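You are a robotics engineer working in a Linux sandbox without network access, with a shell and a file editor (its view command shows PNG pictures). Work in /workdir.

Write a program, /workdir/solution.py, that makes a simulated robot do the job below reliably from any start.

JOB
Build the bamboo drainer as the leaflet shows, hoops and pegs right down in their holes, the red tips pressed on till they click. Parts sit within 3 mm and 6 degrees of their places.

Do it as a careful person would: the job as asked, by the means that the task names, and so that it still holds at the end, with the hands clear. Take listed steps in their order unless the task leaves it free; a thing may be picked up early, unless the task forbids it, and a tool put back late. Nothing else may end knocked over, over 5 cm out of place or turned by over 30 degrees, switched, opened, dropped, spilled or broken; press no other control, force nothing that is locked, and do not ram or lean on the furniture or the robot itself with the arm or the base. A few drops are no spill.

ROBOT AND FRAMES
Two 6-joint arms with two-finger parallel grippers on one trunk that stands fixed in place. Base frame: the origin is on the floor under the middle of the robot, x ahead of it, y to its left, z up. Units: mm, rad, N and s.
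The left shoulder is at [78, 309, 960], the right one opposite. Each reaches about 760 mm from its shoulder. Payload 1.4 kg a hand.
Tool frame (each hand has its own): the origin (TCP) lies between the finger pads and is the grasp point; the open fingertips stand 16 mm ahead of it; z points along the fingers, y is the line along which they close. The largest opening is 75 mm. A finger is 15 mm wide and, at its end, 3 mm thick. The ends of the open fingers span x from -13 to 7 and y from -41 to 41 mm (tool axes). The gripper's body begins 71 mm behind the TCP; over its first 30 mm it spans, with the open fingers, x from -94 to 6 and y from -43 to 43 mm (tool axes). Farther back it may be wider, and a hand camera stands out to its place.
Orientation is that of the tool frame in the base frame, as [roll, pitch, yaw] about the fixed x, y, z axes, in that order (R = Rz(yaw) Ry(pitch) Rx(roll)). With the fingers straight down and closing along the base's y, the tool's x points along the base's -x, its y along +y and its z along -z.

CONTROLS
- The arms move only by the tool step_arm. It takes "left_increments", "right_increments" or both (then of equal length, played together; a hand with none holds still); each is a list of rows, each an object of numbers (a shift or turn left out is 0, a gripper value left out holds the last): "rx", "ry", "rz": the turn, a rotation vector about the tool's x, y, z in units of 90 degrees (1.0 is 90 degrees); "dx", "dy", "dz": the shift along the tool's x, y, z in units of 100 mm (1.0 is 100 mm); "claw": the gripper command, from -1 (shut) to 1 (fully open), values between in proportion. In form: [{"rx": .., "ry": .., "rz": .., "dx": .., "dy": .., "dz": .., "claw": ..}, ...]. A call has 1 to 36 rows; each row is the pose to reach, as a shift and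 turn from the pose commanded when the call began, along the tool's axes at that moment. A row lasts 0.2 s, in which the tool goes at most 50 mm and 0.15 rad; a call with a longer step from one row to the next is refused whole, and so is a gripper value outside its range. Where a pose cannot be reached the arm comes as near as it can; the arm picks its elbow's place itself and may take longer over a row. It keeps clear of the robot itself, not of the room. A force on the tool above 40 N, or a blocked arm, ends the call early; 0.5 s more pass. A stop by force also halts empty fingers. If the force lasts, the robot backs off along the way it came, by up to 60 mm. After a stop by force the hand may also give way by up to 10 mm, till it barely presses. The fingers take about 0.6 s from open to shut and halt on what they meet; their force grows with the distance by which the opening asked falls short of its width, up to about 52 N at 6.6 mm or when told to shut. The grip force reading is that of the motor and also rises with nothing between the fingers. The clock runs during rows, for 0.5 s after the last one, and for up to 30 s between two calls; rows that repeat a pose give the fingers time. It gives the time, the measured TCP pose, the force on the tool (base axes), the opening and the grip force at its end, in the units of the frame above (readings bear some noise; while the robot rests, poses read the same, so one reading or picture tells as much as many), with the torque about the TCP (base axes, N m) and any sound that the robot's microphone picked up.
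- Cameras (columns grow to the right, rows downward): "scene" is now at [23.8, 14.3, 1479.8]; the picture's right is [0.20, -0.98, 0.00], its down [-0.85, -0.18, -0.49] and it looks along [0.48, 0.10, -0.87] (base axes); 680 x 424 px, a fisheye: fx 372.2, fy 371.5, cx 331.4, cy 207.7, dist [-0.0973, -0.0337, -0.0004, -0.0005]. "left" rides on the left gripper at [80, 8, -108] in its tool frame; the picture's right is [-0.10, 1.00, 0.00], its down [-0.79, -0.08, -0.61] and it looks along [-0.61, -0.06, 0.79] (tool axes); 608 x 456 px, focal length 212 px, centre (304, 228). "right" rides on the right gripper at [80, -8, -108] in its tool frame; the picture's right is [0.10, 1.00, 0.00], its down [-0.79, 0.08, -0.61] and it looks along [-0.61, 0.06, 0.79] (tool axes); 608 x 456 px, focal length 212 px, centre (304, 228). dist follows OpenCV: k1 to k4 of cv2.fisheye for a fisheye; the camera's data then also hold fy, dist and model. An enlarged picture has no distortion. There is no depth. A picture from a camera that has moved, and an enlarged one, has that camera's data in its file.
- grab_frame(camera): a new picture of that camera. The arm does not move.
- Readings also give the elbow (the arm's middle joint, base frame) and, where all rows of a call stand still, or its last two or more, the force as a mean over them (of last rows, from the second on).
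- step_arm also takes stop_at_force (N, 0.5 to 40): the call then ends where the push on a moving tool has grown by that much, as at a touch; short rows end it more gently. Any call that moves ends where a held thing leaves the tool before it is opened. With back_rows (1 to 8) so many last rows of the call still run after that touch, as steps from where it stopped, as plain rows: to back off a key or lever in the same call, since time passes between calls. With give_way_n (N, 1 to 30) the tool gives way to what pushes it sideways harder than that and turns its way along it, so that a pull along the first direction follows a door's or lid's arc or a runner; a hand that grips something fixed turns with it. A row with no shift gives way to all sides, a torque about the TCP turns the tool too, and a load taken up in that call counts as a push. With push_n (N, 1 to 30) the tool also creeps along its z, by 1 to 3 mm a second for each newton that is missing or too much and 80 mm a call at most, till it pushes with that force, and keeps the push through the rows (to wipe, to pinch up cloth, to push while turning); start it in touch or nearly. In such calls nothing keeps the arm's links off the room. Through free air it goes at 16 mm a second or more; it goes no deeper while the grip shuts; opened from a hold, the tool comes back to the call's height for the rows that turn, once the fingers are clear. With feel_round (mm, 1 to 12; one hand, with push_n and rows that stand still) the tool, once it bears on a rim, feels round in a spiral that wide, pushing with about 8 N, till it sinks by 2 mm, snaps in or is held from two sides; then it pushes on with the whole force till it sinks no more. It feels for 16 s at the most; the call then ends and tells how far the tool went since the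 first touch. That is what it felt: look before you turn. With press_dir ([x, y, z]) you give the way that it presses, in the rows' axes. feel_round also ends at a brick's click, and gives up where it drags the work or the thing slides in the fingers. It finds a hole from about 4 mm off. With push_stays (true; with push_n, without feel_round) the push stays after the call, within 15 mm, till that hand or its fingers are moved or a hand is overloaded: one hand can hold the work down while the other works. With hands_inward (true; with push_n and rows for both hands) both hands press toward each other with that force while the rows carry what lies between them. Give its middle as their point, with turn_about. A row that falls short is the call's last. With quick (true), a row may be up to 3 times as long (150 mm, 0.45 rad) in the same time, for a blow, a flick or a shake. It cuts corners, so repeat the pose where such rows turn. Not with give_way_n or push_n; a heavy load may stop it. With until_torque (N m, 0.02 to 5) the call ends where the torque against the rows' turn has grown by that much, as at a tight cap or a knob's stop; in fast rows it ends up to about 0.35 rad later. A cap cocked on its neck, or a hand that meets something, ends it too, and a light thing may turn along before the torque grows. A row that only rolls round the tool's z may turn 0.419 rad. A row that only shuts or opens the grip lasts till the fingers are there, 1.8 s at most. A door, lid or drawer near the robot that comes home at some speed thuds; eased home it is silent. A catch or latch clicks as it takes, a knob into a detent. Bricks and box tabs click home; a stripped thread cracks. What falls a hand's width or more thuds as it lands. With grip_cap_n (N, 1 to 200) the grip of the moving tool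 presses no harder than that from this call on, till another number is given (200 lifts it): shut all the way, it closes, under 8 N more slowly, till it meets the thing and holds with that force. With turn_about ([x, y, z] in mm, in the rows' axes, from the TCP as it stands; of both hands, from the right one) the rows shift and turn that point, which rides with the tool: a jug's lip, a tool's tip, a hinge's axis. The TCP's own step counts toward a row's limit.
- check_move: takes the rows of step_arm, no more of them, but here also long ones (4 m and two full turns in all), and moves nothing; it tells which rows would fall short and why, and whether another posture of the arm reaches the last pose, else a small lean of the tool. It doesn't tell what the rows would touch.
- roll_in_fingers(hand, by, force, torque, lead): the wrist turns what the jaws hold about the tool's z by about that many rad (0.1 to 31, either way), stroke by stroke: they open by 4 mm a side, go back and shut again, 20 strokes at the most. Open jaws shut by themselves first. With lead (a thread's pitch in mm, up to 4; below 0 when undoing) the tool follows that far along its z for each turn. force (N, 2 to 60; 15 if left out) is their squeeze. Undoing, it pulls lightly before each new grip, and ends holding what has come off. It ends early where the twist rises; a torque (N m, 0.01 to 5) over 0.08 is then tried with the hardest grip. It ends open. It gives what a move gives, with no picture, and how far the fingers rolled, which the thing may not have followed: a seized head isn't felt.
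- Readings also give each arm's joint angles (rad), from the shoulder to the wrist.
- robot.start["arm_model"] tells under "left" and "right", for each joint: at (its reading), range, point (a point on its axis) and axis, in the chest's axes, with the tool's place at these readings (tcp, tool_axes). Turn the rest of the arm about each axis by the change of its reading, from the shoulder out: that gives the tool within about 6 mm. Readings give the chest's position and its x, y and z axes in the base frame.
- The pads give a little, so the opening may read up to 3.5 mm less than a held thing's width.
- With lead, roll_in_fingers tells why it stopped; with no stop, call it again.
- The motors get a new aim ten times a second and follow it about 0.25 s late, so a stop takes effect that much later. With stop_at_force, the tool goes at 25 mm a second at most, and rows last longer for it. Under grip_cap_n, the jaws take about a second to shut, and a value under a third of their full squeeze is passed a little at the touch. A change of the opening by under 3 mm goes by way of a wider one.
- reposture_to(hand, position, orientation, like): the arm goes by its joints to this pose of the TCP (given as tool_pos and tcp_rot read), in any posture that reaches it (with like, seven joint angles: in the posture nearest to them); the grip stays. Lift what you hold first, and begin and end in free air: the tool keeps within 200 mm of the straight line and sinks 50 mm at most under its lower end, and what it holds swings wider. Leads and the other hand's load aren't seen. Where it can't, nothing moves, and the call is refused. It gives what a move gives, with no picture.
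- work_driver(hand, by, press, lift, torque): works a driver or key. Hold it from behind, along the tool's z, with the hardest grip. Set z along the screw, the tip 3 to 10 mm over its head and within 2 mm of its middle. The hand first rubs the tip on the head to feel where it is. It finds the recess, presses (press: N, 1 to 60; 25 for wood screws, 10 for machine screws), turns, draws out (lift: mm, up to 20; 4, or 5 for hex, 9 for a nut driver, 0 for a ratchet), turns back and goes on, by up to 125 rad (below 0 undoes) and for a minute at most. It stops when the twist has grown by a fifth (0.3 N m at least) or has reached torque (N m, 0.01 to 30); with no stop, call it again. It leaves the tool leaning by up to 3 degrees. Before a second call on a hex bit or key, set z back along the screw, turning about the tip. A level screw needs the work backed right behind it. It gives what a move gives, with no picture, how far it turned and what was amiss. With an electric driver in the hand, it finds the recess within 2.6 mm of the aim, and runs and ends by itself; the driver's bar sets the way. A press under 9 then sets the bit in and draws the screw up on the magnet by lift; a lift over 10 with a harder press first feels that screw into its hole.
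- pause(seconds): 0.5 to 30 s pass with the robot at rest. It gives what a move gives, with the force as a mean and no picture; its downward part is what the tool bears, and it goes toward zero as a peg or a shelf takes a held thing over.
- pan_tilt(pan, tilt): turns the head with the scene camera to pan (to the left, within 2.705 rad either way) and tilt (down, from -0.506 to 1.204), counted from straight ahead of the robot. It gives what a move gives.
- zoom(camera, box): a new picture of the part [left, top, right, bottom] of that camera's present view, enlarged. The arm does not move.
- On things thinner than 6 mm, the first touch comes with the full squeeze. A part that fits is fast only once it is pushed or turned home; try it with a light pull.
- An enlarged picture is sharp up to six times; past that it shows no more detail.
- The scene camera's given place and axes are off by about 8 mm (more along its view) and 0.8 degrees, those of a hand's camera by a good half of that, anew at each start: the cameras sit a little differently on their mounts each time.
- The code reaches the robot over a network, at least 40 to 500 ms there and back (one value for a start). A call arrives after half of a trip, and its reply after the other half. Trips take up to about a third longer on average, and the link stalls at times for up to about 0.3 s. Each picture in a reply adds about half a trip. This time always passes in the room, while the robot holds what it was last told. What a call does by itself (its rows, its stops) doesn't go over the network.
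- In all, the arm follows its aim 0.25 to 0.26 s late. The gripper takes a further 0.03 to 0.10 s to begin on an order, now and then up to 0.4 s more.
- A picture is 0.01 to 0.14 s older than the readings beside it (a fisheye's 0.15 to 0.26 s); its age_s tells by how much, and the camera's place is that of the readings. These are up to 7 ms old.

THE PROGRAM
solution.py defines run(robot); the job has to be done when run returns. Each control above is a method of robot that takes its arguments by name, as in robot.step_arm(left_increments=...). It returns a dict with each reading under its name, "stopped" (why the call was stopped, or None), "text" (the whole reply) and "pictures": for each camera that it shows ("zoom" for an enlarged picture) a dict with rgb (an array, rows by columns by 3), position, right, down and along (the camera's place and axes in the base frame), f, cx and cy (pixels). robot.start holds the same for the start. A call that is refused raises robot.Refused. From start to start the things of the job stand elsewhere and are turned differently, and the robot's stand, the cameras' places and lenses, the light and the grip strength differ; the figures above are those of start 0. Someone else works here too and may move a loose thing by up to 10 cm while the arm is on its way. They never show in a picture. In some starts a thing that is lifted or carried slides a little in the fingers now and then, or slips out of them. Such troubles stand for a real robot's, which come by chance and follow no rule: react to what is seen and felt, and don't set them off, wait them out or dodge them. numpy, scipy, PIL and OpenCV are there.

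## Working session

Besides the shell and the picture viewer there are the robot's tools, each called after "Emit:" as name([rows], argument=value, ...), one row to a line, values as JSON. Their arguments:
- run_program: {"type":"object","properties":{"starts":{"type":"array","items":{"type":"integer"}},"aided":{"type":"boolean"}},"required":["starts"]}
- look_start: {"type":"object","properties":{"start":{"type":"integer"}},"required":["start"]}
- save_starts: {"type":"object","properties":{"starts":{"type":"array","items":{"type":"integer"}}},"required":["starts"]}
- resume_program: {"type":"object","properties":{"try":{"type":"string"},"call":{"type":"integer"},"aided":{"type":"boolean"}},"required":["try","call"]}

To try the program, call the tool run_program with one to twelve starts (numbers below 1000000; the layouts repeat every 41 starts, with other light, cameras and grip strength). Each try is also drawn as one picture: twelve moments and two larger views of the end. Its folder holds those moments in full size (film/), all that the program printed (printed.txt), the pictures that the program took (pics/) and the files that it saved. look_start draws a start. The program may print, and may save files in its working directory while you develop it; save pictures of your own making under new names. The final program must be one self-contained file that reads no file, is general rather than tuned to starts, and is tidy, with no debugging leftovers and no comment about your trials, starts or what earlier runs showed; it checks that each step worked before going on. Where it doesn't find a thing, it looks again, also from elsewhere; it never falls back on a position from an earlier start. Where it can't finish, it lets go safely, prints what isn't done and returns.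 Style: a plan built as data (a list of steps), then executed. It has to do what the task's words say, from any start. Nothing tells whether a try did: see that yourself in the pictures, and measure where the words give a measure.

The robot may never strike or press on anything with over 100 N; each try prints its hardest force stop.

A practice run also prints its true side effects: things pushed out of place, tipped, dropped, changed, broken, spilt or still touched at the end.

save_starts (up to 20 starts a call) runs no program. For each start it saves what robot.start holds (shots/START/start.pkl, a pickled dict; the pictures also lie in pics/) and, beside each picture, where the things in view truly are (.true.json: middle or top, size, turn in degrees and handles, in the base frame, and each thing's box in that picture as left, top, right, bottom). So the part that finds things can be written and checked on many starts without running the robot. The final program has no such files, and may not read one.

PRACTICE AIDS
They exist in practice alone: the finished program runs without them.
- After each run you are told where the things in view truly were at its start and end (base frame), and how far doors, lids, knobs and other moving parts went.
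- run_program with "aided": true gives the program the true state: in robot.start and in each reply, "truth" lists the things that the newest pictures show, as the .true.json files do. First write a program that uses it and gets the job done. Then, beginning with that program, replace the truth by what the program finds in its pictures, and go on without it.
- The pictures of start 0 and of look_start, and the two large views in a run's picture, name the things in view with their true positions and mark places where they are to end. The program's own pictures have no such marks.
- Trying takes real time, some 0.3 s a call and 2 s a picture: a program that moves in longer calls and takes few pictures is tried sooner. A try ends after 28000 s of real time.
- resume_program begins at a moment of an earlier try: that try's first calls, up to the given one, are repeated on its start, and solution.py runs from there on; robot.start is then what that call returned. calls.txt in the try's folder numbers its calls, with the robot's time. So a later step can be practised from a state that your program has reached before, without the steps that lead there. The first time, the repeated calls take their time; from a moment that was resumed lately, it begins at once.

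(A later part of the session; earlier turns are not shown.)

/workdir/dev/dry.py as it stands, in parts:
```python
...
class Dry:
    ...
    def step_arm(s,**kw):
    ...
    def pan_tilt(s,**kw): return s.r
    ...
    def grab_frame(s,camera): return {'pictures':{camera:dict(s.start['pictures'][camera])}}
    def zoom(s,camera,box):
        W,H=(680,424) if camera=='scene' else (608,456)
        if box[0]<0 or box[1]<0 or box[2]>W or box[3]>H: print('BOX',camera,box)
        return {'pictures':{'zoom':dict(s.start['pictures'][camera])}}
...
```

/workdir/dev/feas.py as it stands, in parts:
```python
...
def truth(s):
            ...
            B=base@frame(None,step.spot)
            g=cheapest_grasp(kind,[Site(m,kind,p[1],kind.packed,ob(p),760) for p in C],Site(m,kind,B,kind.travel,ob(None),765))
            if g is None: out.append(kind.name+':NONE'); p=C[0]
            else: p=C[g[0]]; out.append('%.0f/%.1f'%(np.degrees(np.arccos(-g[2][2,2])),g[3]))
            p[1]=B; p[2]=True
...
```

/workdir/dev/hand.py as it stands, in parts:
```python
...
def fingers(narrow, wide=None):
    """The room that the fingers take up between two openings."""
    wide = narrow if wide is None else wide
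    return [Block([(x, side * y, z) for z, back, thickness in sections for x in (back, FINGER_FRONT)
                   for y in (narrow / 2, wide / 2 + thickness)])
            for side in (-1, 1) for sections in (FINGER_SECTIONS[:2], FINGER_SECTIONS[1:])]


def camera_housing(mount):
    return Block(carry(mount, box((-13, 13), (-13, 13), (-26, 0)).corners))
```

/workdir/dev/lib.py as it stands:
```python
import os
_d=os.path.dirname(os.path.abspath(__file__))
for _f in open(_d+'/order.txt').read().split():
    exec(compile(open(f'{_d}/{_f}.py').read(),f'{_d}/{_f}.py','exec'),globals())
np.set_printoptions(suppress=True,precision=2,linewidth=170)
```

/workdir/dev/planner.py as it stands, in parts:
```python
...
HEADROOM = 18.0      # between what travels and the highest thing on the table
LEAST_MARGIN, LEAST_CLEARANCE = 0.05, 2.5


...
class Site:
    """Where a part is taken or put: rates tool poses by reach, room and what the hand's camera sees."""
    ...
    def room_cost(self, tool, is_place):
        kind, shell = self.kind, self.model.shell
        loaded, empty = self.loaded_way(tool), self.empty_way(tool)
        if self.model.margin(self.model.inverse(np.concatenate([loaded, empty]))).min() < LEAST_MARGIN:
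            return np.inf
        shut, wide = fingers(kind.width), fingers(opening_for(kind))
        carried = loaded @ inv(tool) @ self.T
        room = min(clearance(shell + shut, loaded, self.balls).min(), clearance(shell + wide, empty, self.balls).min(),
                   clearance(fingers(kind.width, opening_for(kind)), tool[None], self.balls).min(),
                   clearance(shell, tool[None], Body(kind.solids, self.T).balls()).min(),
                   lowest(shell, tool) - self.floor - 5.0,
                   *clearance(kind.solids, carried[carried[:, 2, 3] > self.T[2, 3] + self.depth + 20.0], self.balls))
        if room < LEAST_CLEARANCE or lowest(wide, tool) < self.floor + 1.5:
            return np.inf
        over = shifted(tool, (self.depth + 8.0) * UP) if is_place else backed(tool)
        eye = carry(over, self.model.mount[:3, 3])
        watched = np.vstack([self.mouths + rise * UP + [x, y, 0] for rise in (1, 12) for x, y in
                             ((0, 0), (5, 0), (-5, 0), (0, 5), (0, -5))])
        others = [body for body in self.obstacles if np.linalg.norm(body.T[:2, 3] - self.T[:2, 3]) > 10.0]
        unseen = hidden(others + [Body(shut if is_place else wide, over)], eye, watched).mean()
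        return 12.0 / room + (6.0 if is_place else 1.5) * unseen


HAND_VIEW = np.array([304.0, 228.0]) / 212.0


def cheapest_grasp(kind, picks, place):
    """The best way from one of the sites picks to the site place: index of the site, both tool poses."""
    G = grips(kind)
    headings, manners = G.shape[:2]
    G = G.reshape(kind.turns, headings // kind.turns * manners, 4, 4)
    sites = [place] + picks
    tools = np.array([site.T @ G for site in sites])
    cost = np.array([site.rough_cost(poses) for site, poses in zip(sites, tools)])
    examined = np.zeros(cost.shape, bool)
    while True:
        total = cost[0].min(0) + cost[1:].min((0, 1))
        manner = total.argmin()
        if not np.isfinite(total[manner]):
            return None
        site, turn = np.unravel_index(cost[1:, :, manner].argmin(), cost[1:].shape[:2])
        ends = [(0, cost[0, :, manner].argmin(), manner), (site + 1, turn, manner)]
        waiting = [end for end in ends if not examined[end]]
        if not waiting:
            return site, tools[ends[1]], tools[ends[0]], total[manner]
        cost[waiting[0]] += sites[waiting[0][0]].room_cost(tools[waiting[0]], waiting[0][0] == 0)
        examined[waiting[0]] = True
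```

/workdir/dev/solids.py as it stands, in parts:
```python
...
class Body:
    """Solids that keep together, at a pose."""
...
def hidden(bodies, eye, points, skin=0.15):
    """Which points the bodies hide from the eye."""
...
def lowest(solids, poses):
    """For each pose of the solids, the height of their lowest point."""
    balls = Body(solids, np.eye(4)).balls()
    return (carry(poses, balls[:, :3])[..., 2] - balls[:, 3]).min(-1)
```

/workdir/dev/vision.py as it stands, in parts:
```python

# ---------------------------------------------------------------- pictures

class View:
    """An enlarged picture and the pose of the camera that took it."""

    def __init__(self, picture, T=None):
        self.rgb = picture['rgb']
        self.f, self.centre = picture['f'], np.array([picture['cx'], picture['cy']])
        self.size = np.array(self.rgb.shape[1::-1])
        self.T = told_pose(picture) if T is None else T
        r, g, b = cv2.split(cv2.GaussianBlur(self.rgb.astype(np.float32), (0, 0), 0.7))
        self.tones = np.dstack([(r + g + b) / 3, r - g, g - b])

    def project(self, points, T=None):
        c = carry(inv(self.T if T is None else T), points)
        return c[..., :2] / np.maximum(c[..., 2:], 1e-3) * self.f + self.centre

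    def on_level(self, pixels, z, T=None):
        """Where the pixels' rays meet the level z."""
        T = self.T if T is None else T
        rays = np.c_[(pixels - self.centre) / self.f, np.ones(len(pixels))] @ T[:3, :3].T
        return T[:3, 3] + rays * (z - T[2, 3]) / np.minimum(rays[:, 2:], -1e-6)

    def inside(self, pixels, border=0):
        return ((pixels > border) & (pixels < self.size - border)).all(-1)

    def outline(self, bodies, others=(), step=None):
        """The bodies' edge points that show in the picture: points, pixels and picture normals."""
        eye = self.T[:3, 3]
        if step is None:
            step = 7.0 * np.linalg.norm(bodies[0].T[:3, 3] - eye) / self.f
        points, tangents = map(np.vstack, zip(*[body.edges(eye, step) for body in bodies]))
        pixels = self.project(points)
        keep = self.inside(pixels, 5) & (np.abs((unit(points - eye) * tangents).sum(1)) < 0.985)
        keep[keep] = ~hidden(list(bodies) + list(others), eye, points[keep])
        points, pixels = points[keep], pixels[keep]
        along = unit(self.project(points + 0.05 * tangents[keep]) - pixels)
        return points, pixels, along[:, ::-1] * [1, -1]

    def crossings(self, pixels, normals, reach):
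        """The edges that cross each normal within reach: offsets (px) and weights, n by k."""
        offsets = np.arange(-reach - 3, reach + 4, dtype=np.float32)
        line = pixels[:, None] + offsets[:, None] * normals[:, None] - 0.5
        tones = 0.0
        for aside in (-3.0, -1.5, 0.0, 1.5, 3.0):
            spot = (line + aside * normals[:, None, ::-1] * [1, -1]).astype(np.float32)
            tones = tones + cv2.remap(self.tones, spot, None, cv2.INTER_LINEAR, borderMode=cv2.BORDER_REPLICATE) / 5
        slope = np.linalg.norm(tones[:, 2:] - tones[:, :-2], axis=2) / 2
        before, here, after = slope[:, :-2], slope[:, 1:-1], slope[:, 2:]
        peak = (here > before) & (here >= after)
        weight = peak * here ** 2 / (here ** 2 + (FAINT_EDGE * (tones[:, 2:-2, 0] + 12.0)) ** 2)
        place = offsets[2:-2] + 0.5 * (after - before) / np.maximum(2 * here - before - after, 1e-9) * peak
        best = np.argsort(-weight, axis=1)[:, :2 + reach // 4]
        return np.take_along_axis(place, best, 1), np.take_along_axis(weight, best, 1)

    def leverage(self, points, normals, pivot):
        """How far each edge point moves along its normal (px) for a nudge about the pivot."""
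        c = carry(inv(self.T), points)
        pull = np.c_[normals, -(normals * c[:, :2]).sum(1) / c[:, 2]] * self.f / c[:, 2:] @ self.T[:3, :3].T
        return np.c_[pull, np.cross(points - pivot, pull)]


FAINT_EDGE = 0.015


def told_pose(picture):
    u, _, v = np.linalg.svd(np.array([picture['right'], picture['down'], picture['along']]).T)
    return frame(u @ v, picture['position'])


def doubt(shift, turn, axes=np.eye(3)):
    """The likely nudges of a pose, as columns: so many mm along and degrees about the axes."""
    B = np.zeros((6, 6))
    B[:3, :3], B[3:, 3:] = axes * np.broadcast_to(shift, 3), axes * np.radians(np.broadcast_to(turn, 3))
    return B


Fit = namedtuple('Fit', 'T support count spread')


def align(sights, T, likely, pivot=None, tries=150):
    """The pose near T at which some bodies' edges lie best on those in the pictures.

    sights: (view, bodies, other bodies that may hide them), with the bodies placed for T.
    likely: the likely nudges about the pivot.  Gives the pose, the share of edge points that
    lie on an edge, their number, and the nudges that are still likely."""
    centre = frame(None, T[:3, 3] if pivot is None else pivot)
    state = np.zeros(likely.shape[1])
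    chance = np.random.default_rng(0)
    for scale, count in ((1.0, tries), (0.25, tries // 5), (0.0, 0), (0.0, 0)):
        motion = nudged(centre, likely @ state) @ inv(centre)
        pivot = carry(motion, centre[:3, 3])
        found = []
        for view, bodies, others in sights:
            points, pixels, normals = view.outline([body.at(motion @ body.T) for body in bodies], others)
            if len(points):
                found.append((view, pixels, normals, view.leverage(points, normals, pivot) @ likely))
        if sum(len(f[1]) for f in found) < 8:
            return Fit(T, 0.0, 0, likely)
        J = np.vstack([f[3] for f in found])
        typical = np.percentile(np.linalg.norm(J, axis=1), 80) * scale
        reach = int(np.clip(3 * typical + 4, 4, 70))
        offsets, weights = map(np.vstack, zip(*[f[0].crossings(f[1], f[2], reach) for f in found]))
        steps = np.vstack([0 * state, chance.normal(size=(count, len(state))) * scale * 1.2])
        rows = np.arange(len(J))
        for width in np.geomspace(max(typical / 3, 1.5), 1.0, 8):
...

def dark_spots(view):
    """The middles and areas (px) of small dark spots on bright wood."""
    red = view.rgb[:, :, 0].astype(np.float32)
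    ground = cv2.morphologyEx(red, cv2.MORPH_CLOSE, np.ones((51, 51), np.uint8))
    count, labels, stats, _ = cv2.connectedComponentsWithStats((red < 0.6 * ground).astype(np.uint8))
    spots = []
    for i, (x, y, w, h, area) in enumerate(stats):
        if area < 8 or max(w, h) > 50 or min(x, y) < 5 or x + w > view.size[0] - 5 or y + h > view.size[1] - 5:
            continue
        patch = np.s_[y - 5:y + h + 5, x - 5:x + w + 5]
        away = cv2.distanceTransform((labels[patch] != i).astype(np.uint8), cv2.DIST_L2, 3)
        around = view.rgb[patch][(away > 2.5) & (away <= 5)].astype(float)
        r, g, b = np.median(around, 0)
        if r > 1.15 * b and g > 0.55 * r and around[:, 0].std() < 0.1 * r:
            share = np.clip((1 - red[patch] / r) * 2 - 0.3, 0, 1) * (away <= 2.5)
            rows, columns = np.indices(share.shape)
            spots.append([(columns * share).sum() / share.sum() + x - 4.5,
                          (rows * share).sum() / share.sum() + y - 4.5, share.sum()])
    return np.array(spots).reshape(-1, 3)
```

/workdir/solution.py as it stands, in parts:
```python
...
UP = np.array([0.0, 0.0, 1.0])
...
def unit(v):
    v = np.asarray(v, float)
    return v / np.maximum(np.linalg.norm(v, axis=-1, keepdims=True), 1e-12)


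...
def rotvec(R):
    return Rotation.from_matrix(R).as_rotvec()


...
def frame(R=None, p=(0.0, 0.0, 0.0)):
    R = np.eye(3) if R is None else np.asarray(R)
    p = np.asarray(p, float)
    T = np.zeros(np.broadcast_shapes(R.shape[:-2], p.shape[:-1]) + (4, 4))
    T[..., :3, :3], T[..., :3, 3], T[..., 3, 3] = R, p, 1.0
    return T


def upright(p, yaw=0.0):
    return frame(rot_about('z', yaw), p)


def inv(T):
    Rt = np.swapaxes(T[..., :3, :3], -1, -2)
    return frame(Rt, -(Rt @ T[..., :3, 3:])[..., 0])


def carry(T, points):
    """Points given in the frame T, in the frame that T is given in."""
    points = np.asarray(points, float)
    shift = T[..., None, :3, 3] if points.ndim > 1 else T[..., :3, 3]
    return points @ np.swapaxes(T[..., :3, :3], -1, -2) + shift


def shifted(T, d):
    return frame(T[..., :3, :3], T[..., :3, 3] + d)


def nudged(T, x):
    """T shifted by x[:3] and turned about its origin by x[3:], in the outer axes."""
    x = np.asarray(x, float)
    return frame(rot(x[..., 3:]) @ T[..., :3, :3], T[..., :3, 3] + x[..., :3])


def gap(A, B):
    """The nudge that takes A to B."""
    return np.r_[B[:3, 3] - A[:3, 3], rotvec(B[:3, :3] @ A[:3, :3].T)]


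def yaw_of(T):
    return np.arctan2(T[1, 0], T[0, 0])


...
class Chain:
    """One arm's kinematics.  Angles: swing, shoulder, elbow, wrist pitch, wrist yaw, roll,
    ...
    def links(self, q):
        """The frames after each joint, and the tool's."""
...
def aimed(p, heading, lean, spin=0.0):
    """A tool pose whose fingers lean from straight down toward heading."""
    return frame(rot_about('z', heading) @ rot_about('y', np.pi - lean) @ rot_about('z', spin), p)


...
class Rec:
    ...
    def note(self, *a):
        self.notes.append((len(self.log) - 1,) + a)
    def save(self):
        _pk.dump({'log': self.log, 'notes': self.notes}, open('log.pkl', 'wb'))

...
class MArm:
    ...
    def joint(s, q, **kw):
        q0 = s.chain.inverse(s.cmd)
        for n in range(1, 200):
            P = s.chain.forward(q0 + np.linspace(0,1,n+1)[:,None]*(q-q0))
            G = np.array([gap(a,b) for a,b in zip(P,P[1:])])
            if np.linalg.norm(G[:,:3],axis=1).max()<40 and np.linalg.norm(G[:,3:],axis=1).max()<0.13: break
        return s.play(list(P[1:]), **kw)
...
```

```bash
cd /workdir && python3 - <<'E'
s=open('dev/planner.py').read()
s=s.replace("return 12.0 / room + (6.0 if is_place else 1.5) * unseen","return 12.0 / room + (6.0 if is_place else 1.5) * unseen - USUAL_ROOM_COST")
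s=s.replace("LEAST_MARGIN, LEAST_CLEARANCE = 0.05, 2.5\n","LEAST_MARGIN, LEAST_CLEARANCE, USUAL_ROOM_COST = 0.05, 2.5, 0.9\nHAND_VIEW = np.array([304.0, 228.0]) / 212.0\n").replace("\n\nHAND_VIEW = np.array([304.0, 228.0]) / 212.0\n\n\ndef cheapest","\n\ndef cheapest")
open('dev/planner.py','w').write(s)
s=open('dev/feas.py').read()
s=s.replace("Site(m,kind,B,kind.travel,ob(None),765)","Site(m,kind,B,kind.travel,ob(next((p for p in P if kind is TIP and np.linalg.norm(p[1][:2,3]-B[:2,3])<3),None)),765)").replace("np.arccos(-g[2][2,2])","np.arccos(min(1,-g[2][2,2]))")
open('dev/feas.py','w').write(s)
E
export OMP_NUM_THREADS=1 OPENBLAS_NUM_THREADS=1
(python3 dev/feas.py 0 1 2 3 4 5 6 7 8 9 > /tmp/a.txt 2>&1 &  python3 dev/feas.py 10 11 12 13 14 15 16 17 18 19 > /tmp/b.txt 2>&1; wait); tail -n 12 /tmp/a.txt; tail -n 10 /tmp/b.txt
```

```text
0 53/2.5 44/3.0 36/1.3 32/1.3 30/0.7 40/2.4 20/0.2 20/0.2 30/0.9 20/0.4 30/0.8 25/0.3 15/-0.0 10/-0.1 1s
1 16/0.1 15/0.5 16/0.0 18/0.7 25/0.7 35/1.9 30/1.0 20/0.1 35/1.1 missing 35/1.1 35/0.9 20/0.2 missing 1s
2 28/0.6 21/0.8 18/0.3 11/0.3 10/-0.2 15/1.0 10/-0.2 10/-0.2 5/-0.1 5/-0.2 15/-0.1 0/-0.1 10/-0.1 5/-0.2 2s
3 16/0.0 16/0.4 16/-0.0 18/0.8 30/0.8 40/2.4 25/0.3 15/0.0 0/-0.1 0/-0.2 25/0.6 15/0.1 10/-0.1 0/-0.1 1s
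4 28/0.5 21/0.6 18/0.3 11/0.2 15/-0.0 15/1.0 30/0.6 20/0.3 45/1.9 25/1.0 35/1.5 30/0.6 25/0.4 20/0.1 2s
5 7/-0.2 7/0.1 11/0.2 10/0.5 30/0.6 35/2.1 30/0.7 20/0.2 5/0.2 5/0.0 30/0.7 25/0.5 5/0.1 0/-0.0 2s
6 11/-0.1 11/0.3 18/0.3 15/0.3 20/0.1 20/1.2 25/0.5 20/0.1 20/0.1 10/0.1 30/0.6 20/0.1 15/-0.0 10/-0.0 1s
7 11/-0.1 11/0.3 16/-0.1 18/0.7 35/1.0 45/3.5 30/0.9 20/0.4 0/0.3 0/0.2 30/0.7 25/0.4 5/-0.1 0/-0.0 2s
8 18/0.1 14/0.3 16/0.4 11/0.2 10/-0.2 15/0.9 10/0.1 5/-0.2 0/-0.1 0/0.0 15/0.3 5/-0.1 5/-0.2 5/-0.2 2s
9 7/-0.2 7/0.2 11/-0.2 18/0.7 40/1.3 45/3.7 20/0.1 10/-0.1 0/0.3 0/-0.2 25/0.3 15/-0.0 10/-0.1 0/-0.2 2s
10 10/-0.1 11/0.3 10/-0.2 18/0.6 25/0.4 missing 35/1.1 25/0.7 15/0.3 0/-0.0 35/1.4 30/0.6 20/0.2 10/-0.1 1s
11 7/-0.2 7/0.2 11/-0.2 14/0.7 40/1.2 45/3.5 40/1.3 30/0.6 25/0.6 15/0.2 40/1.6 35/1.0 25/0.4 15/-0.0 1s
12 57/3.7 56/3.8 42/2.2 36/1.9 15/0.1 25/1.4 20/0.1 20/0.1 35/1.2 25/0.7 35/1.3 30/0.7 15/0.0 15/-0.1 1s
13 25/0.5 20/0.7 18/0.3 10/0.4 5/-0.2 15/0.9 10/-0.2 10/0.1 15/0.0 15/-0.0 20/0.1 15/-0.0 10/-0.1 5/-0.2 2s
14 54/3.0 56/3.9 38/1.9 35/1.7 40/1.4 30/1.7 25/0.5 25/0.4 45/4.5 40/1.6 45/2.3 40/1.3 30/0.6 missing 2s
15 48/2.4 44/2.9 36/1.2 28/1.2 20/0.1 25/1.4 15/0.1 20/0.2 5/-0.0 10/0.0 15/0.3 10/-0.2 10/-0.0 10/-0.2 1s
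16 7/-0.2 7/0.1 10/-0.2 18/0.6 25/0.3 30/1.7 20/0.2 15/0.0 5/0.0 5/-0.2 25/0.3 15/0.1 0/-0.2 0/-0.2 2s
17 18/0.1 14/0.4 21/0.5 31/2.1 55/3.4 60/10.8 15/0.0 20/0.2 5/0.1 10/0.1 20/0.3 15/-0.0 0/-0.2 5/0.0 2s
18 28/0.5 22/0.9 29/1.1 30/3.4 55/3.4 60/10.8 25/0.5 missing 10/0.1 10/0.0 25/0.4 20/0.4 15/0.2 10/-0.2 1s
19 29/0.6 25/0.8 18/0.5 14/0.3 20/0.1 25/1.3 20/0.1 20/0.1 35/1.1 25/0.4 35/1.2 25/0.6 20/0.2 15/-0.1 1s
```

```bash
cd /workdir && python3 - <<'E'
s=open('dev/vision.py').read()
a=s.index("FAINT_EDGE = 0.015")
head=s[:a]
head=head.replace('''# ---------------------------------------------------------------- pictures

''','''# ---------------------------------------------------------------- pictures

FAINT_EDGE = 0.015     # change of brightness per pixel, as a share, that counts as half an edge
EDGE_SAMPLES = 40      # how many edge points count as independent
MOST_ZOOM = 5.5


''')
head=head.replace('''    def __init__(self, picture, T=None):
        self.rgb = picture['rgb']''','''    def __init__(self, picture, T):
        self.rgb, self.T = picture['rgb'], T''').replace('''        self.T = told_pose(picture) if T is None else T
''','')
head=head.replace('''    def on_level(self, pixels, z, T=None):
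        """Where the pixels' rays meet the level z."""
        T = self.T if T is None else T
        rays = np.c_[(pixels - self.centre) / self.f, np.ones(len(pixels))] @ T[:3, :3].T
        return T[:3, 3] + rays * (z - T[2, 3]) / np.minimum(rays[:, 2:], -1e-6)
''','''    def on_level(self, pixels, z):
        """Where the pixels' rays meet the level z."""
        rays = np.c_[(pixels - self.centre) / self.f, np.ones(len(pixels))] @ self.T[:3, :3].T
        return self.T[:3, 3] + rays * (z - self.T[2, 3]) / np.minimum(rays[:, 2:], -1e-6)
''')
a=head.index("    def outline("); b=head.index("    def crossings(")
head=head[:a]+'''    def outline(self, body, others=(), apart=7.0):
        """The body's edge points that show in the picture: points, pixels and picture normals."""
        eye = self.T[:3, 3]
        points, tangents = body.edges(eye, apart * np.linalg.norm(body.T[:3, 3] - eye) / self.f)
        pixels = self.project(points)
        keep = self.inside(pixels, 5) & (np.abs((unit(points - eye) * tangents).sum(1)) < 0.985)
        keep[keep] = ~hidden([body, *others], eye, points[keep])
        points, pixels = points[keep], pixels[keep]
        along = unit(self.project(points + 0.05 * tangents[keep]) - pixels)
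        return points, pixels, along[:, ::-1] * [1, -1]

'''+head[b:]
tail='''def told_pose(picture):
    u, _, v = np.linalg.svd(np.array([picture['right'], picture['down'], picture['along']]).T)
    return frame(u @ v, picture['position'])


def enlarged(robot, camera, pixels, whole, shape):
    """A picture of the part of the camera's view that holds the pixels; shape is its size at no zoom."""
    whole, shape = np.array(whole, float), np.array(shape, float)
    low, high = np.clip(pixels.min(0), 0, whole), np.clip(pixels.max(0), 0, whole)
    size = shape * np.clip(((high - low) / shape).max(), 1 / MOST_ZOOM, (whole / shape).min())
    corner = np.clip((low + high - size) / 2, 0, whole - size)
    return robot.zoom(camera=camera, box=[int(round(v)) for v in (*corner, *(corner + size))])['pictures']['zoom']


def doubt(shift, turn):
    """The likely nudges of a pose, as columns: so many mm along and degrees about its axes."""
    return np.diag(np.r_[np.broadcast_to(shift, 3), np.radians(np.broadcast_to(turn, 3))])


def joined(*doubts):
    u, s, _ = np.linalg.svd(np.hstack(doubts))
    return u * s


Fit = namedtuple('Fit', 'T support count spread')


def align(view, body, others, likely, pivot=(0, 0, 0), tries=150):
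    """The pose near the body's at which its edges lie best on those in the picture.

    likely: the likely nudges about the pivot, both in the body's frame; others may hide it.  Gives the
    pose, the share of edge points that lie on an edge, their number, and the nudges that are still likely."""
    axes = np.kron(np.eye(2), body.T[:3, :3])
    centre = frame(None, carry(body.T, pivot))
    state, chance = np.zeros(6), np.random.default_rng(0)

    def posed():
        return nudged(centre, axes @ likely @ state) @ inv(centre) @ body.T

    for scale, count in ((1.0, tries), (0.25, tries // 5), (0.0, 0), (0.0, 0)):
        points, pixels, normals = view.outline(body.at(posed()), others)
        if len(points) < 8:
            return Fit(body.T, 0.0, len(points), likely)
        J = view.leverage(points, normals, carry(posed(), pivot)) @ axes @ likely
        typical = np.percentile(np.linalg.norm(J, axis=1), 80) * scale
        offsets, weights = view.crossings(pixels, normals, int(np.clip(3 * typical + 4, 4, 70)))
        steps = np.vstack([np.zeros(6), chance.normal(size=(count, 6)) * scale * 1.2])
        worth = min(1.0, EDGE_SAMPLES / len(J))
        for width in np.geomspace(max(typical / 3, 1.5), 1.2, 8):
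            merit = weights * np.exp(-0.5 * ((offsets - (steps @ J.T)[..., None]) / width) ** 2)
            targets, merit = offsets[np.arange(len(J)), merit.argmax(2)], merit.max(2)
            rating = worth * merit.sum(1) - 0.25 * ((state + steps) ** 2).sum(1)
            firmness = 2 * worth * merit / width ** 2
            H = (firmness[:, None] * J.T) @ J + np.eye(6)
            steps = np.linalg.solve(H, ((firmness * targets) @ J - state)[..., None])[..., 0]
            best = np.argsort(-rating)[:max(1, int(len(steps) * 0.7))]
            steps = steps[best]
        state = state + steps[0]
    return Fit(posed(), merit[best[0]].mean(), len(J), likely @ np.linalg.cholesky(np.linalg.inv(H[best[0]])))


'''
tail+=s[s.index("def dark_spots("):]
open('dev/vision.py','w').write(head+tail)
E
cat > dev/survey.py <<'E'


# ---------------------------------------------------------------- finding things

# A colour's range of (r - g) / (r + g) and of (g - b) / (g + b).
TINTS = {'red': ((0.3, 1.0), (-0.3, 0.4)), 'grey': ((-0.08, 0.08), (-0.12, 0.14)),
         'bamboo': ((0.08, 0.35), (0.15, 0.7))}
TABLE_GUESS = 220.0    # about how far the table lies under the shoulders
HEAD_TILT = 0.8


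def base_from_holes(view, level):
    """The pose of the bare base, lying about level at about that height, from the pattern of its holes."""
    spots = dark_spots(view)
    on_board = view.on_level(spots[:, :2], level)
    area = spots[:, 2] * (np.linalg.norm(on_board - view.T[:3, 3], axis=1) / view.f) ** 2
    keep = (area > 6) & (area < 130)
    if keep.sum() < 8:
        return None
    pixels, seen, pattern = spots[keep, :2], on_board[keep] @ [1, 1j, 0], HOLES @ [1, 1j, 0]
    guesses = []
    for a, b in ((0, 7), (1, 6), (6, 11), (7, 9), (8, 11), (9, 10)):
        turn = (seen[:, None] - seen) / (pattern[a] - pattern[b])
        for i, j in np.argwhere(np.abs(np.abs(turn) - 1) < 0.25):
            middle = seen[i] - turn[i, j] * pattern[a]
            miss = np.abs((middle + turn[i, j] * pattern)[:, None] - seen)
            guesses.append((np.minimum(miss.min(1), 14).sum(), miss.argmin(1), miss.min(1) < 12,
                            upright([middle.real, middle.imag, level], np.angle(turn[i, j]))))
    for _, nearest, found, T in sorted(guesses, key=lambda guess: guess[0])[:6]:
        for tolerance in (6.0, 3.0, 1.5, 1.0):
            if found.sum() < 5:
                break
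            nudge = least_squares(lambda x: (view.project(carry(nudged(T, x), HOLES[found]))
                                             - pixels[nearest[found]]).ravel(), np.zeros(6), loss='soft_l1').x
            T = nudged(T, nudge)
            miss = np.linalg.norm(view.project(carry(T, HOLES))[:, None] - pixels, axis=2)
            nearest, found = miss.argmin(1), miss.min(1) < tolerance
        if found.sum() >= 9 and T[2, 2] > 0.95:
            return T
    return None


def likely_poses(view, kind, middle, reach, yaws, others, count):
    """Upright poses within reach of middle at which the picture has the kind's colour and outline."""
    light, red, yellow = cv2.split(view.tones)
    green = light + (yellow - red) / 3
    (red_low, red_high), (yellow_low, yellow_high) = TINTS[kind.tint]
    redness, yellowness = red / (2 * green + red + 6), yellow / (2 * green - yellow + 6)
    tinted = (redness > red_low) & (redness < red_high) & (yellowness > yellow_low) & (yellowness < yellow_high)
    tinted = cv2.dilate(tinted.astype(np.uint8), np.ones((5, 5), np.uint8))
    across, down = (cv2.Sobel(view.tones, cv2.CV_32F, *order) / 8 for order in ((1, 0), (0, 1)))
    whole = (across ** 2 + down ** 2).sum(2)
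    edges = []
    for angle in np.arange(12) * np.pi / 12:
        part = ((np.cos(angle) * across + np.sin(angle) * down) ** 2).sum(2)
        strength = (part / (whole + 1e-6)) ** 6 * part / (part + (1.5 * FAINT_EDGE * (light + 12)) ** 2)
        edges.append(cv2.dilate(strength.astype(np.float32), np.ones((3, 3), np.uint8)))
    edges = np.array(edges)

    def looked_up(points):
        return np.moveaxis(np.clip(view.project(points), 0, view.size - 1).astype(int), -1, 0)

    line = np.arange(-reach, reach, 2.0)
    shifts = np.stack([*np.meshgrid(line, line), np.zeros((len(line),) * 2)], -1).reshape(-1, 1, 3)
    rated = []
    for yaw in yaws:
        T = upright(middle, yaw)
        column, row = looked_up(carry(T, kind.probes) + shifts)
        near = shifts[tinted[row, column].all(1)]
        points, _, normals = view.outline(Body(kind.solids, T), others)
        if len(near) and len(points):
            some = np.linspace(0, len(points) - 1, min(len(points), 60)).astype(int)
            column, row = looked_up(points[some] + near)
            slant = np.round(np.arctan2(normals[some, 1], normals[some, 0]) * 12 / np.pi).astype(int) % 12
            rated.append(np.c_[edges[slant, row, column].mean(1), near[:, 0] + middle, np.full(len(near), yaw)])
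    rated, poses = np.vstack(rated + [np.zeros((0, 5))]), []
    while len(rated) and len(poses) < count and rated[:, 0].max() > 0.35:
        best = rated[rated[:, 0].argmax()]
        poses.append((best[0], upright(best[1:4], best[4])))
        rated = rated[np.linalg.norm(rated[:, 1:3] - best[1:3], axis=1) > 10]
    return poses


class Overview:
    """The scene camera.  It keeps still, and the frame of all poses is fixed by it."""

    def __init__(self, robot):
        self.robot = robot
        robot.pan_tilt(pan=0.0, tilt=HEAD_TILT)
        robot.pause(seconds=0.5)
        self.lens = robot.grab_frame(camera='scene')['pictures']['scene']
        self.T = told_pose(self.lens)

    def view(self, points, margin):
        lens, seen = self.lens, carry(inv(self.T), around(points, margin))
        K = np.array([[lens['f'], 0, lens['cx']], [0, lens['fy'], lens['cy']], [0, 0, 1]])
        pixels = cv2.fisheye.distortPoints((seen[:, :2] / seen[:, 2:])[None], K, np.array(lens['dist'], float))[0]
        size = lens['rgb'].shape[1::-1]
        return View(enlarged(self.robot, 'scene', pixels, size, (size[0], size[0])), self.T)

    def find_bare_base(self, shoulders):
        """The base's pose; its level top corrects the camera's tilt."""
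        level = shoulders[2] - TABLE_GUESS + BOARD_THICKNESS
        for ahead, aside in ((450, 0), (450, 250), (450, -250), (650, 0), (300, 0)):
            T = base_from_holes(self.view([shoulders + [ahead, aside, level - shoulders[2]]], 290), level)
            T = T if T is None else base_from_holes(self.view(carry(T, HOLES), 25), T[2, 3])
            if T is not None:
                eye = frame(None, self.T[:3, 3])
                levelling = nudged(eye, np.r_[0, 0, 0, np.cross(T[:3, 2], UP)]) @ inv(eye)
                self.T, T = levelling @ self.T, levelling @ T
                return upright(T[:3, 3], yaw_of(T))
        return None


def around(points, margin):
    """The points, each shifted by the margin along every axis, both ways."""
    return (np.asarray(points, float)[:, None] + margin * np.vstack([np.eye(3), -np.eye(3)])).reshape(-1, 3)
E
cat > dev/arm.py <<'E'


# ---------------------------------------------------------------- one arm

class Trouble(Exception):
    """A step did not go as it should."""


# Per joint: about how far (rad) it lags its aim through friction, and how stiff it is (N mm / rad).
FRICTION = np.radians([0.15, 0.7, 0.25, 0.3, 0.4, 0.35])
STIFFNESS = np.array([80e3, 80e3, 80e3, 10e3, 10e3, 10e3])
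# The usual errors of the told kinematics: joint zeros, joint gains, the root's pose and the camera's.
ERROR_SIZES = np.r_[[0.035] * 6, [0.01] * 6, 8.0, 8.0, 8.0, 0.006, 0.006, 0.02, [4.0] * 3, [0.01] * 3]
FIX_NOISE = np.array([0.8, 0.8, 0.8, 0.003, 0.003, 0.003])
HAND_PICTURE = (608, 456)


def read_pose(reply, side):
    return frame(Rotation.from_euler('xyz', reply[side + '_tcp_rot']).as_matrix(), reply[side + '_tool_pos'])


class Model:
    """Where an arm's camera and fingers truly are at the joint angles that it reads."""

    def __init__(self, start, side):
        self.told = Chain(start['arm_model'][side], np.array(start['chest position']))
        self.root = self.told.root
        self.told_mount = inv(read_pose(start, side)) @ told_pose(start['pictures'][side])
        self.mount = self.told_mount
        self.shell = PALM + [camera_housing(self.mount)]
        self.fixes = []
        self.assume(np.zeros(len(ERROR_SIZES)))

    def assume(self, errors):
        self.errors = errors
        self.zeros, self.gains, root, mount = np.split(errors * ERROR_SIZES, 4)
        self.footing = nudged(frame(None, self.root), root) @ frame(None, -self.root)
        self.wrist_mount = nudged(self.told_mount, mount)

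    def camera(self, q):
        return self.footing @ self.told.forward(q * (1 + self.gains) + self.zeros) @ self.wrist_mount

    def forward(self, q):
        return self.camera(q) @ inv(self.mount)

    def inverse(self, T):
        true = self.told.inverse(inv(self.footing) @ T @ self.mount @ inv(self.wrist_mount))
        return (true - self.zeros) / (1 + self.gains)

    def margin(self, q):
        return np.minimum(self.told.margin(q), self.told.margin(q * (1 + self.gains) + self.zeros) + 0.03)

    def jacobian(self, q, point):
        """How the tool's point moves and turns with each joint."""
        T = self.forward(q + np.vstack([np.zeros(6), 1e-4 * np.eye(6)])) @ frame(None, point)
        return np.array([gap(T[0], moved) for moved in T[1:]]).T / 1e-4

    def learn(self, q, camera):
        """Takes in that the camera was seen to be at this pose at these angles."""
        self.fixes.append((q, camera))
        angles = np.array([fix[0] for fix in self.fixes])

        def misfit(errors):
            self.assume(errors)
            misses = [gap(T, fix[1]) / FIX_NOISE for T, fix in zip(self.camera(angles), self.fixes)]
            return np.r_[np.ravel(misses), errors]

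        self.assume(least_squares(misfit, self.errors, loss='soft_l1', f_scale=2.0).x)


class Arm:
    """Moves one arm by its joints' aims, making up for their friction and softness."""

    def __init__(self, robot, side):
        self.robot, self.side, self.model = robot, side, Model(robot.start, side)
        self.read(robot.start)
        self.aim, self.heading = self.q, np.zeros(6)
        self.rest = np.array([0.8 if side == 'left' else -0.8, -0.25, -0.15, -0.2, 0.0, 0.0])

    def read(self, reply):
        self.reply, self.opening = reply, reply[self.side + '_opening']
        self.q = self.model.told.inverse(read_pose(reply, self.side))

    @property
    def tool(self):
        return self.model.forward(self.q)

    def drive(self, aims, opening=None, **options):
        """Sends the motors to these aims, one a row."""
        told = self.model.told
        aims = np.clip(aims, told.low + 0.003, told.high - 0.003)
        for first in range(0, len(aims), 36):
            some, rows = aims[first:first + 36], []
            for D in inv(told.forward(self.aim)) @ told.forward(some):
                step = np.r_[D[:3, 3] / 100, rotvec(D[:3, :3]) / (np.pi / 2)]
                rows.append(dict(zip(('dx', 'dy', 'dz', 'rx', 'ry', 'rz'), step.tolist())))
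                if opening is not None:
                    rows[-1]['claw'] = float(2 * opening / FULL_OPENING - 1)
            self.read(self.robot.step_arm(**{self.side + '_increments': rows}, **options))
            self.aim = some[-1]
            if self.reply['stopped']:
                self.aim, self.heading = self.q, np.zeros(6)
                raise Trouble(f"the {self.side} arm was stopped: {self.reply['stopped']}")

    def paced(self, way, pace):
        """Joint angles along the way, easing in and out, at most pace (mm) apart at the tool."""
        way = np.vstack([a + np.outer(np.arange(6) / 6, b - a) for a, b in zip(way, way[1:])] + [way[-1]])
        T = self.model.told.forward(way)
        steps = np.array([gap(a, b) for a, b in zip(T, T[1:])])
        done = np.r_[0, np.cumsum(np.maximum(np.linalg.norm(steps[:, :3], axis=1),
                                             np.linalg.norm(steps[:, 3:], axis=1) * 350) + 1e-9)]
        t = np.linspace(0, 1, 2 + int(1.5 * done[-1] / pace))[1:]
        return np.array([np.interp(t * t * (3 - 2 * t) * done[-1], done, angles) for angles in way.T]).T

    def follow(self, way, pace=30.0, opening=None, boost=0.0):
        """Goes through these joint angles."""
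        sag = self.aim - self.q - self.heading * FRICTION
        last, aims = self.q, []
        for q in self.paced(np.vstack([self.q, way]), pace):
            self.heading = np.clip(self.heading + (q - last) / 3e-4, -1, 1)
            aims.append(q + sag + self.heading * FRICTION * (1 + boost))
            last = q
        self.drive(self.paced(np.array([self.aim, aims[0]]), 40.0)[:-1].tolist() + aims, opening)

    def go(self, poses, pace=20.0, opening=None):
        """Takes the tool through these poses."""
        way = self.model.inverse(np.reshape(poses, (-1, 4, 4)))
        if self.model.margin(way).min() < 0:
            raise Trouble(f'the {self.side} arm does not reach that far')
        self.follow(way, pace, opening)

    def settle(self, goal, point, tolerance, tries=12):
        """Creeps till the tool's point is where goal has it, by the wrist and elbow where they can do it."""
        asked, before = np.zeros(6), self.q
        for _ in range(tries):
            miss = gap(self.tool @ frame(None, point), goal @ frame(None, point)) / tolerance
            if np.abs(miss).max() < 1:
                return True
            J = self.model.jacobian(self.q, point) / tolerance[:, None]
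            for joints in ([3, 4, 5], [2, 3, 4, 5], [1, 2, 3, 4, 5], [0, 2, 3, 4, 5], [0, 1, 2, 3, 4, 5]):
                part, change = J[:, joints], np.zeros(6)
                change[joints] = np.linalg.solve(part.T @ part + 400 * np.eye(len(joints)), part.T @ miss)
                if np.abs(miss - J @ change).max() < 0.7:
                    break
            change[np.abs(J * change).max(0) < 0.15] = 0
            stuck = (asked * change > 0) & ((self.q - before) * asked < 0.35 * asked ** 2)
            asked, before = change, self.q
            self.follow(self.q + change, 8.0, boost=0.4 * stuck)
        return False

    def travel(self, goal, ceiling, load=(), opening=None):
        """Goes to these joint angles, keeping the hand and its load above the ceiling on the way."""
        way = self.q + np.outer(np.linspace(0, 1, 13)[1:], goal - self.q)
        solids = self.model.shell + fingers(FULL_OPENING) + list(load)
        for _ in range(25):
            way[:-1, 1] -= 0.02 * (lowest(solids, self.model.forward(way[:-1])) < ceiling)
        self.follow(way, 36.0, opening)

    def set_opening(self, opening, **options):
        self.drive([self.aim] * 4, opening, **options)

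    def view(self, points, margin):
        """An enlarged picture of the points from the hand's camera."""
        seen = carry(inv(self.model.camera(self.q)), around(points, margin))
        pixels = seen[:, :2] / np.maximum(seen[:, 2:], 20.0) / HAND_VIEW * HAND_PICTURE / 2 + np.divide(HAND_PICTURE, 2)
        picture = enlarged(self.robot, self.side, pixels, HAND_PICTURE, HAND_PICTURE)
        self.q = self.model.told.inverse(told_pose(picture) @ inv(self.model.told_mount))
        return View(picture, self.model.camera(self.q))

    def body(self):
        """The hand and the forearm, as they hide things."""
        joints = inv(self.tool) @ self.model.footing @ np.array(self.model.told.links(self.q + self.model.zeros))
        limbs = [Rod(joints[i, :3, 3], joints[i + 1, :3, 3], 48.0) for i in (1, 2)]
        return Body(self.model.shell + fingers(self.opening) + limbs, self.tool)
E
cat > dev/calib.py <<'E'


# ---------------------------------------------------------------- getting to know an arm

FINGERTIPS = np.array([[FINGER_FRONT, side * (FULL_OPENING / 2 + 1.5), FINGER_END - 0.5] for side in (-1, 1)])


def lookouts(model, base, ceiling, count):
    """Joint angles, far apart, at which the hand keeps well above the table and sees the base's holes."""
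    toward = np.arctan2(*(base[:3, 3] - model.root)[1::-1])
    q = np.random.default_rng(0).uniform([toward - 0.7, -0.2, -0.9, -1.5, -0.7, -1.0],
                                         [toward + 0.9, 1.0, 0.6, -0.15, 0.7, 1.0], (20000, 6))
    q[:, 0] = toward + (q[:, 0] - toward) * np.sign(model.root[1])
    tools, holes = model.forward(q), carry(base, HOLES)
    seen = carry(inv(tools @ model.mount), holes)
    height = carry(tools, model.mount[:3, 3])[:, 2] - base[2, 3]
    good = ((np.abs(seen[..., :2]) < 0.8 * HAND_VIEW * seen[..., 2:]).all((1, 2))
            & (np.linalg.norm(seen, axis=2).max(1) < np.minimum(520, 2.1 * height))
            & (tools[:, 0, 3] > model.root[0] + 190) & (tools[:, 0, 3] < base[0, 3] + 60))
    hand = model.shell[:-2] + fingers(FULL_OPENING)
    q = np.array([angles for angles, T in zip(q[good][:400], tools[good])
                  if lowest(hand + model.shell[-1:], T) > ceiling + 35
                  and hidden([Body(hand, T)], carry(T, model.mount[:3, 3]), holes).sum() <= 1]).reshape(-1, 6)
    chosen = list(q[np.argsort(np.linalg.norm(q - q.mean(0), axis=1))[:1]])
    while 0 < len(chosen) < count:
        chosen.append(q[np.linalg.norm(q[:, None] - chosen, axis=2).min(1).argmax()])
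    return chosen


def mount_from_fingertips(views, mount):
    """The camera's pose in the tool frame, from like pictures of the open fingers before different things."""
    view = views[0]
    light = np.max([each.tones[..., 0] for each in views], 0)
    dark = (light < (np.percentile(light, 4) + np.percentile(light, 60)) / 2).astype(np.uint8)
    dark = np.argwhere(cv2.morphologyEx(dark, cv2.MORPH_OPEN, np.ones((3, 3), np.uint8)))[:, ::-1] + 0.5
    expected = view.project(FINGERTIPS, mount)
    per_mm = np.linalg.norm(expected[1] - expected[0]) / np.linalg.norm(FINGERTIPS[1] - FINGERTIPS[0])
    found = []
    for tip, root in zip(expected, view.project(FINGERTIPS - [3, 0, 12], mount)):
        near = dark[np.linalg.norm(dark - tip, axis=1) < 20 * per_mm]
        if len(near) < 50:
            return None
        ahead = near @ unit(tip - root)
        found.append(near[ahead > ahead.max() - 0.8 * per_mm].mean(0))
    fit = least_squares(lambda x: np.r_[(view.project(FINGERTIPS, nudged(mount, x * ERROR_SIZES[-6:])) - found).ravel(),
                                        x], np.zeros(6))
    return nudged(mount, fit.x * ERROR_SIZES[-6:]) if fit.cost < 15 else None


def calibrate(arm, base, ceiling):
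    """Looks at the bare base from several postures to learn where the camera and the fingers truly are."""
    model, finger_views, mount = arm.model, [], None
    for q in lookouts(model, base, ceiling, 14):
        arm.travel(q, ceiling + 35, opening=FULL_OPENING)
        arm.drive([arm.aim])
        view = arm.view(carry(base, HOLES), 25.0 + 45.0 / (1 + len(model.fixes)))
        seen = base_from_holes(view, base[2, 3])
        if seen is not None:
            model.learn(arm.q, base @ inv(seen) @ view.T)
        if mount is None:
            finger_views.append(arm.view(carry(arm.tool, FINGERTIPS), 18.0))
            mount = mount_from_fingertips(finger_views, model.told_mount) if len(finger_views) >= 3 else None
        if len(model.fixes) >= 7 and mount is not None:
            model.mount = mount
            return
    raise Trouble(f'the {arm.side} hand could not make out the base or its own fingers')
E
cat > dev/exp_survey.py <<'E'
def run(robot):
    robot=Rec(robot)
    try:
        arms=[Arm(robot,h) for h in ('left','right')]
        for a in arms: a.travel(a.rest,930)
        ov=Overview(robot); base=ov.find_bare_base(np.array(robot.start['chest position'])); robot.note('base',base,ov.T)
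        print('base',base[:3,3].round(1),np.degrees(yaw_of(base)).round(1))
        for x in (340,580):
            for y in (-390,-130,130,390):
                v=ov.view([[x,y,base[2,3]],[x,y,base[2,3]+110]],170); robot.note('tile',x,y,robot.npic-1)
        for a in arms:
            calibrate(a,base,base[2,3]+135); m=a.model
            E=np.array([gap(m.camera(q),T) for q,T in m.fixes])
            print(a.side,len(m.fixes),'rms',E.std(0)[:3].round(2),np.degrees(E.std(0)[3:]).round(2),'zeros',np.degrees(m.zeros).round(1),'mount',gap(m.told_mount,m.mount)[:3].round(1),gap(m.told_mount,m.wrist_mount)[:3].round(1))
            robot.note('model',a.side,m.errors,m.mount,m.fixes)
            rng=np.random.default_rng(1); sg=1 if a.side=='left' else -1
            for p,hd,ln in (([560,60*sg,960],-.45*sg,.75),([440,100*sg,960],-.3*sg,.3)):
                T=aimed(p,hd,ln); a.travel(m.inverse(shifted(T,30*UP)),900); a.go(T); pt=carry(inv(T),T[:3,3]-100*UP); cnt=[]
                for k in range(5):
                    n0=len(robot.log); G=shifted(T,rng.normal(size=3)*[2,2,0]*(k>0)); ok=a.settle(G,pt,np.array([.5,.5,1.5,.02,.02,.01])); cnt.append((len(robot.log)-n0,ok))
                    if k%2==0:
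                        G2=shifted(a.tool,-8*UP); a.go(G2,4.); cnt.append(gap(G2@frame(None,pt),a.tool@frame(None,pt))[:3].round(1).tolist()); a.go(shifted(G,10*UP)); a.go(G,6.)
                print('  settle',cnt)
            a.travel(a.rest,930)
    finally: robot.save()
E
echo "head core solids vision parts hand planner survey arm calib" > dev/order.txt
cat > dev/build.sh <<'E'
#!/bin/bash
cd /workdir; for f in $(cat dev/order.txt) "$@"; do cat dev/$f.py; done > solution.py; python3 -c "import runpy; runpy.run_path('solution.py')"
E
chmod +x dev/build.sh; dev/build.sh rec exp_survey
cat > dev/t1.py <<'E'
import sys; sys.path.insert(0,'dev')
from lib import *; from logs import *; import time, feas
L=Log('runs/007_start0'); p=L.pic(1); t=time.time(); T=base_from_holes(View(p,told_pose(p)),765); print(T[:3,3],np.degrees(yaw_of(T)),time.time()-t)
for s in range(0,20,2):
    st=pickle.load(open(f'shots/{s}/start.pkl','rb')); base,P=feas.truth(s)
    print(s,[len(set(map(tuple,lookouts(Model(st,h),base,900,14)))) for h in ('left','right')],end='; ')
m=Model(st,'left'); print(np.degrees(lookouts(m,base,900,7)).round()); print(m.forward(np.array([.8,-.25,-.15,-.2,0,0]))[:3,3])
p=L.pic(7); M=mount_from_fingertips([View(p,np.eye(4))],Model(L.log[0][2],'left').told_mount); print(gap(m.told_mount,M))
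E
python3 dev/t1.py
```

```text
[501.91 -51.36 767.48] 96.37195979895377 0.04920792579650879
0 [14, 14]; 2 [14, 14]; 4 [14, 14]; 6 [14, 14]; 8 [14, 14]; 10 [14, 14]; 12 [14, 14]; 14 [14, 14]; 16 [14, 14]; 18 [14, 14]; [[-38.  19. -14. -34.   2.   9.]
 [-33.  12.  -1. -59. -39. -55.]
 [-53.  -8.  26. -76.  21.  49.]
 [-57.  43. -36. -10.  36.  53.]
 [-57.  19.  -6. -27.  24. -52.]
 [-51.  46. -49. -10. -15. -31.]
 [-39.  -7.  28. -64.   6.  -7.]]
[ 238.5   483.89 1143.29]Traceback (most recent call last):
  File "/workdir/dev/t1.py", line 8, in <module>
    p=L.pic(7); M=mount_from_fingertips([View(p,np.eye(4))],Model(L.log[0][2],'left').told_mount); print(gap(m.told_mount,M))
                                                                                                         ~~~^^^^^^^^^^^^^^^^
  File "/workdir/dev/core.py", line 60, in gap
    return np.r_[B[:3, 3] - A[:3, 3], rotvec(B[:3, :3] @ A[:3, :3].T)]
                 ~^^^^^^^
TypeError: 'NoneType' object is not subscriptable
```

```bash
cd /workdir && python3 - <<'E'
s=open('dev/calib.py').read()
s=s.replace("""    dark = np.argwhere(cv2.morphologyEx(dark, cv2.MORPH_OPEN, np.ones((3, 3), np.uint8)))[:, ::-1] + 0.5
""","""    _, patches = cv2.connectedComponents(cv2.morphologyEx(dark, cv2.MORPH_OPEN, np.ones((3, 3), np.uint8)))
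    dark = np.argwhere((patches > 0) & np.isin(patches, patches[-1]))[:, ::-1] + 0.5
""")
open('dev/calib.py','w').write(s)
E
sed -i 's/^for s in range(0,20,2)/for s in (0,)/' dev/t1.py; python3 dev/t1.py | tail -1; dev/build.sh rec exp_survey
```

```text
[ 1.91 -0.22 -1.63 -0.    0.    0.  ]
```

Emit:
run_program(starts=[0])

```text
start 0: the program ran to its end; ended at 239 s after 207 calls; force stops 0; side effects: none; picture: runs/012_start0/film.png
truly, at the start (base frame, mm): drainer base middle [499.0, -68.0, 758.0], turned 95.0 degrees; tall plate hoop middle [504.0, 266.0, 801.0], turned -85.0 degrees; tall plate hoop middle [511.0, 178.0, 801.0], turned -85.0 degrees; low plate hoop middle [500.0, 310.0, 783.0], turned -85.0 degrees; low plate hoop middle [507.0, 222.0, 783.0], turned -85.0 degrees; cutlery cup middle [636.0, 300.0, 805.0], turned -85.0 degrees; cup divider middle [674.0, 231.0, 815.0], turned 85.0 degrees; long cup peg middle [591.0, -359.0, 810.0], turned -99.0 degrees; long cup peg middle [581.0, -428.0, 810.0], turned -99.0 degrees; short cup peg middle [527.0, -349.0, 790.0], turned -99.0 degrees; short cup peg middle [517.0, -418.0, 790.0], turned -99.0 degrees; peg tip middle [463.0, -339.0, 770.0], turned 81.0 degrees; peg tip middle [452.0, -408.0, 770.0], turned 81.0 degrees; peg tip middle [405.0, -299.0, 770.0], turned -86.0 degrees; peg tip middle [377.0, -402.0, 770.0], turned 131.0 degrees; peg packing middle [502.0, -381.0, 750.0], turned -99.0 degrees
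truly, at the end (base frame, mm): drainer base middle [499.0, -68.0, 758.0], turned 95.0 degrees; tall plate hoop middle [504.0, 266.0, 801.0], turned -85.0 degrees; tall plate hoop middle [511.0, 178.0, 801.0], turned -85.0 degrees; low plate hoop middle [500.0, 310.0, 783.0], turned -85.0 degrees; low plate hoop middle [507.0, 222.0, 783.0], turned -85.0 degrees; cutlery cup middle [636.0, 300.0, 805.0], turned -85.0 degrees; cup divider middle [674.0, 231.0, 815.0], turned 85.0 degrees; long cup peg middle [591.0, -359.0, 810.0], turned -99.0 degrees; long cup peg middle [581.0, -428.0, 810.0], turned -99.0 degrees; short cup peg middle [527.0, -349.0, 790.0], turned -99.0 degrees; short cup peg middle [517.0, -418.0, 790.0], turned -99.0 degrees; peg tip middle [463.0, -339.0, 770.0], turned 81.0 degrees; peg tip middle [452.0, -408.0, 770.0], turned 81.0 degrees; peg tip middle [405.0, -299.0, 770.0], turned -86.0 degrees; peg tip middle [377.0, -402.0, 770.0], turned 131.0 degrees
base [505.3 -63.7 770.5] 96.4
left 7 rms [0.21 0.29 0.36] [0.04 0.06 0.08] zeros [ 0.9  0.1 -0.1  2.4 -2.8 -0.1] mount [ 1.6 -3.   2.9] [ 0.5 -0.1 -2.1]
  settle [(1, True), [-0.8, 0.5, 0.7], (4, True), (2, True), [0.7, -0.4, 3.0], (3, True), (1, True), [1.0, -0.9, 3.2]]
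  settle [(2, True), [0.2, 0.1, 1.3], (0, True), (12, False), [-1.1, 0.2, -0.9], (10, True), (8, True), [-1.2, 1.2, -0.7]]
solution.py:458: RuntimeWarning: invalid value encountered in scalar divide
  spots.append([(columns * share).sum() / share.sum() + x - 4.5,
solution.py:459: RuntimeWarning: invalid value encountered in scalar divide
  (rows * share).sum() / share.sum() + y - 4.5, share.sum()])
right 7 rms [0.22 0.24 0.25] [0.08 0.08 0.08] zeros [ 0.6 -0.2  0.1  3.6  0.8  0.7] mount [-2.5  0.7  6.3] [-2.1 -1.2  1.6]
  settle [(3, True), [0.2, -0.2, 0.9], (4, True), (12, False), [1.4, -0.3, 3.4], (2, True), (4, True), [2.2, 1.5, 3.0]]
  settle [(0, True), [-0.3, -1.1, -1.8], (12, False), (2, True), [-0.3, -0.0, 3.0], (5, True), (7, True), [-1.3, -0.0, 1.3]]
```

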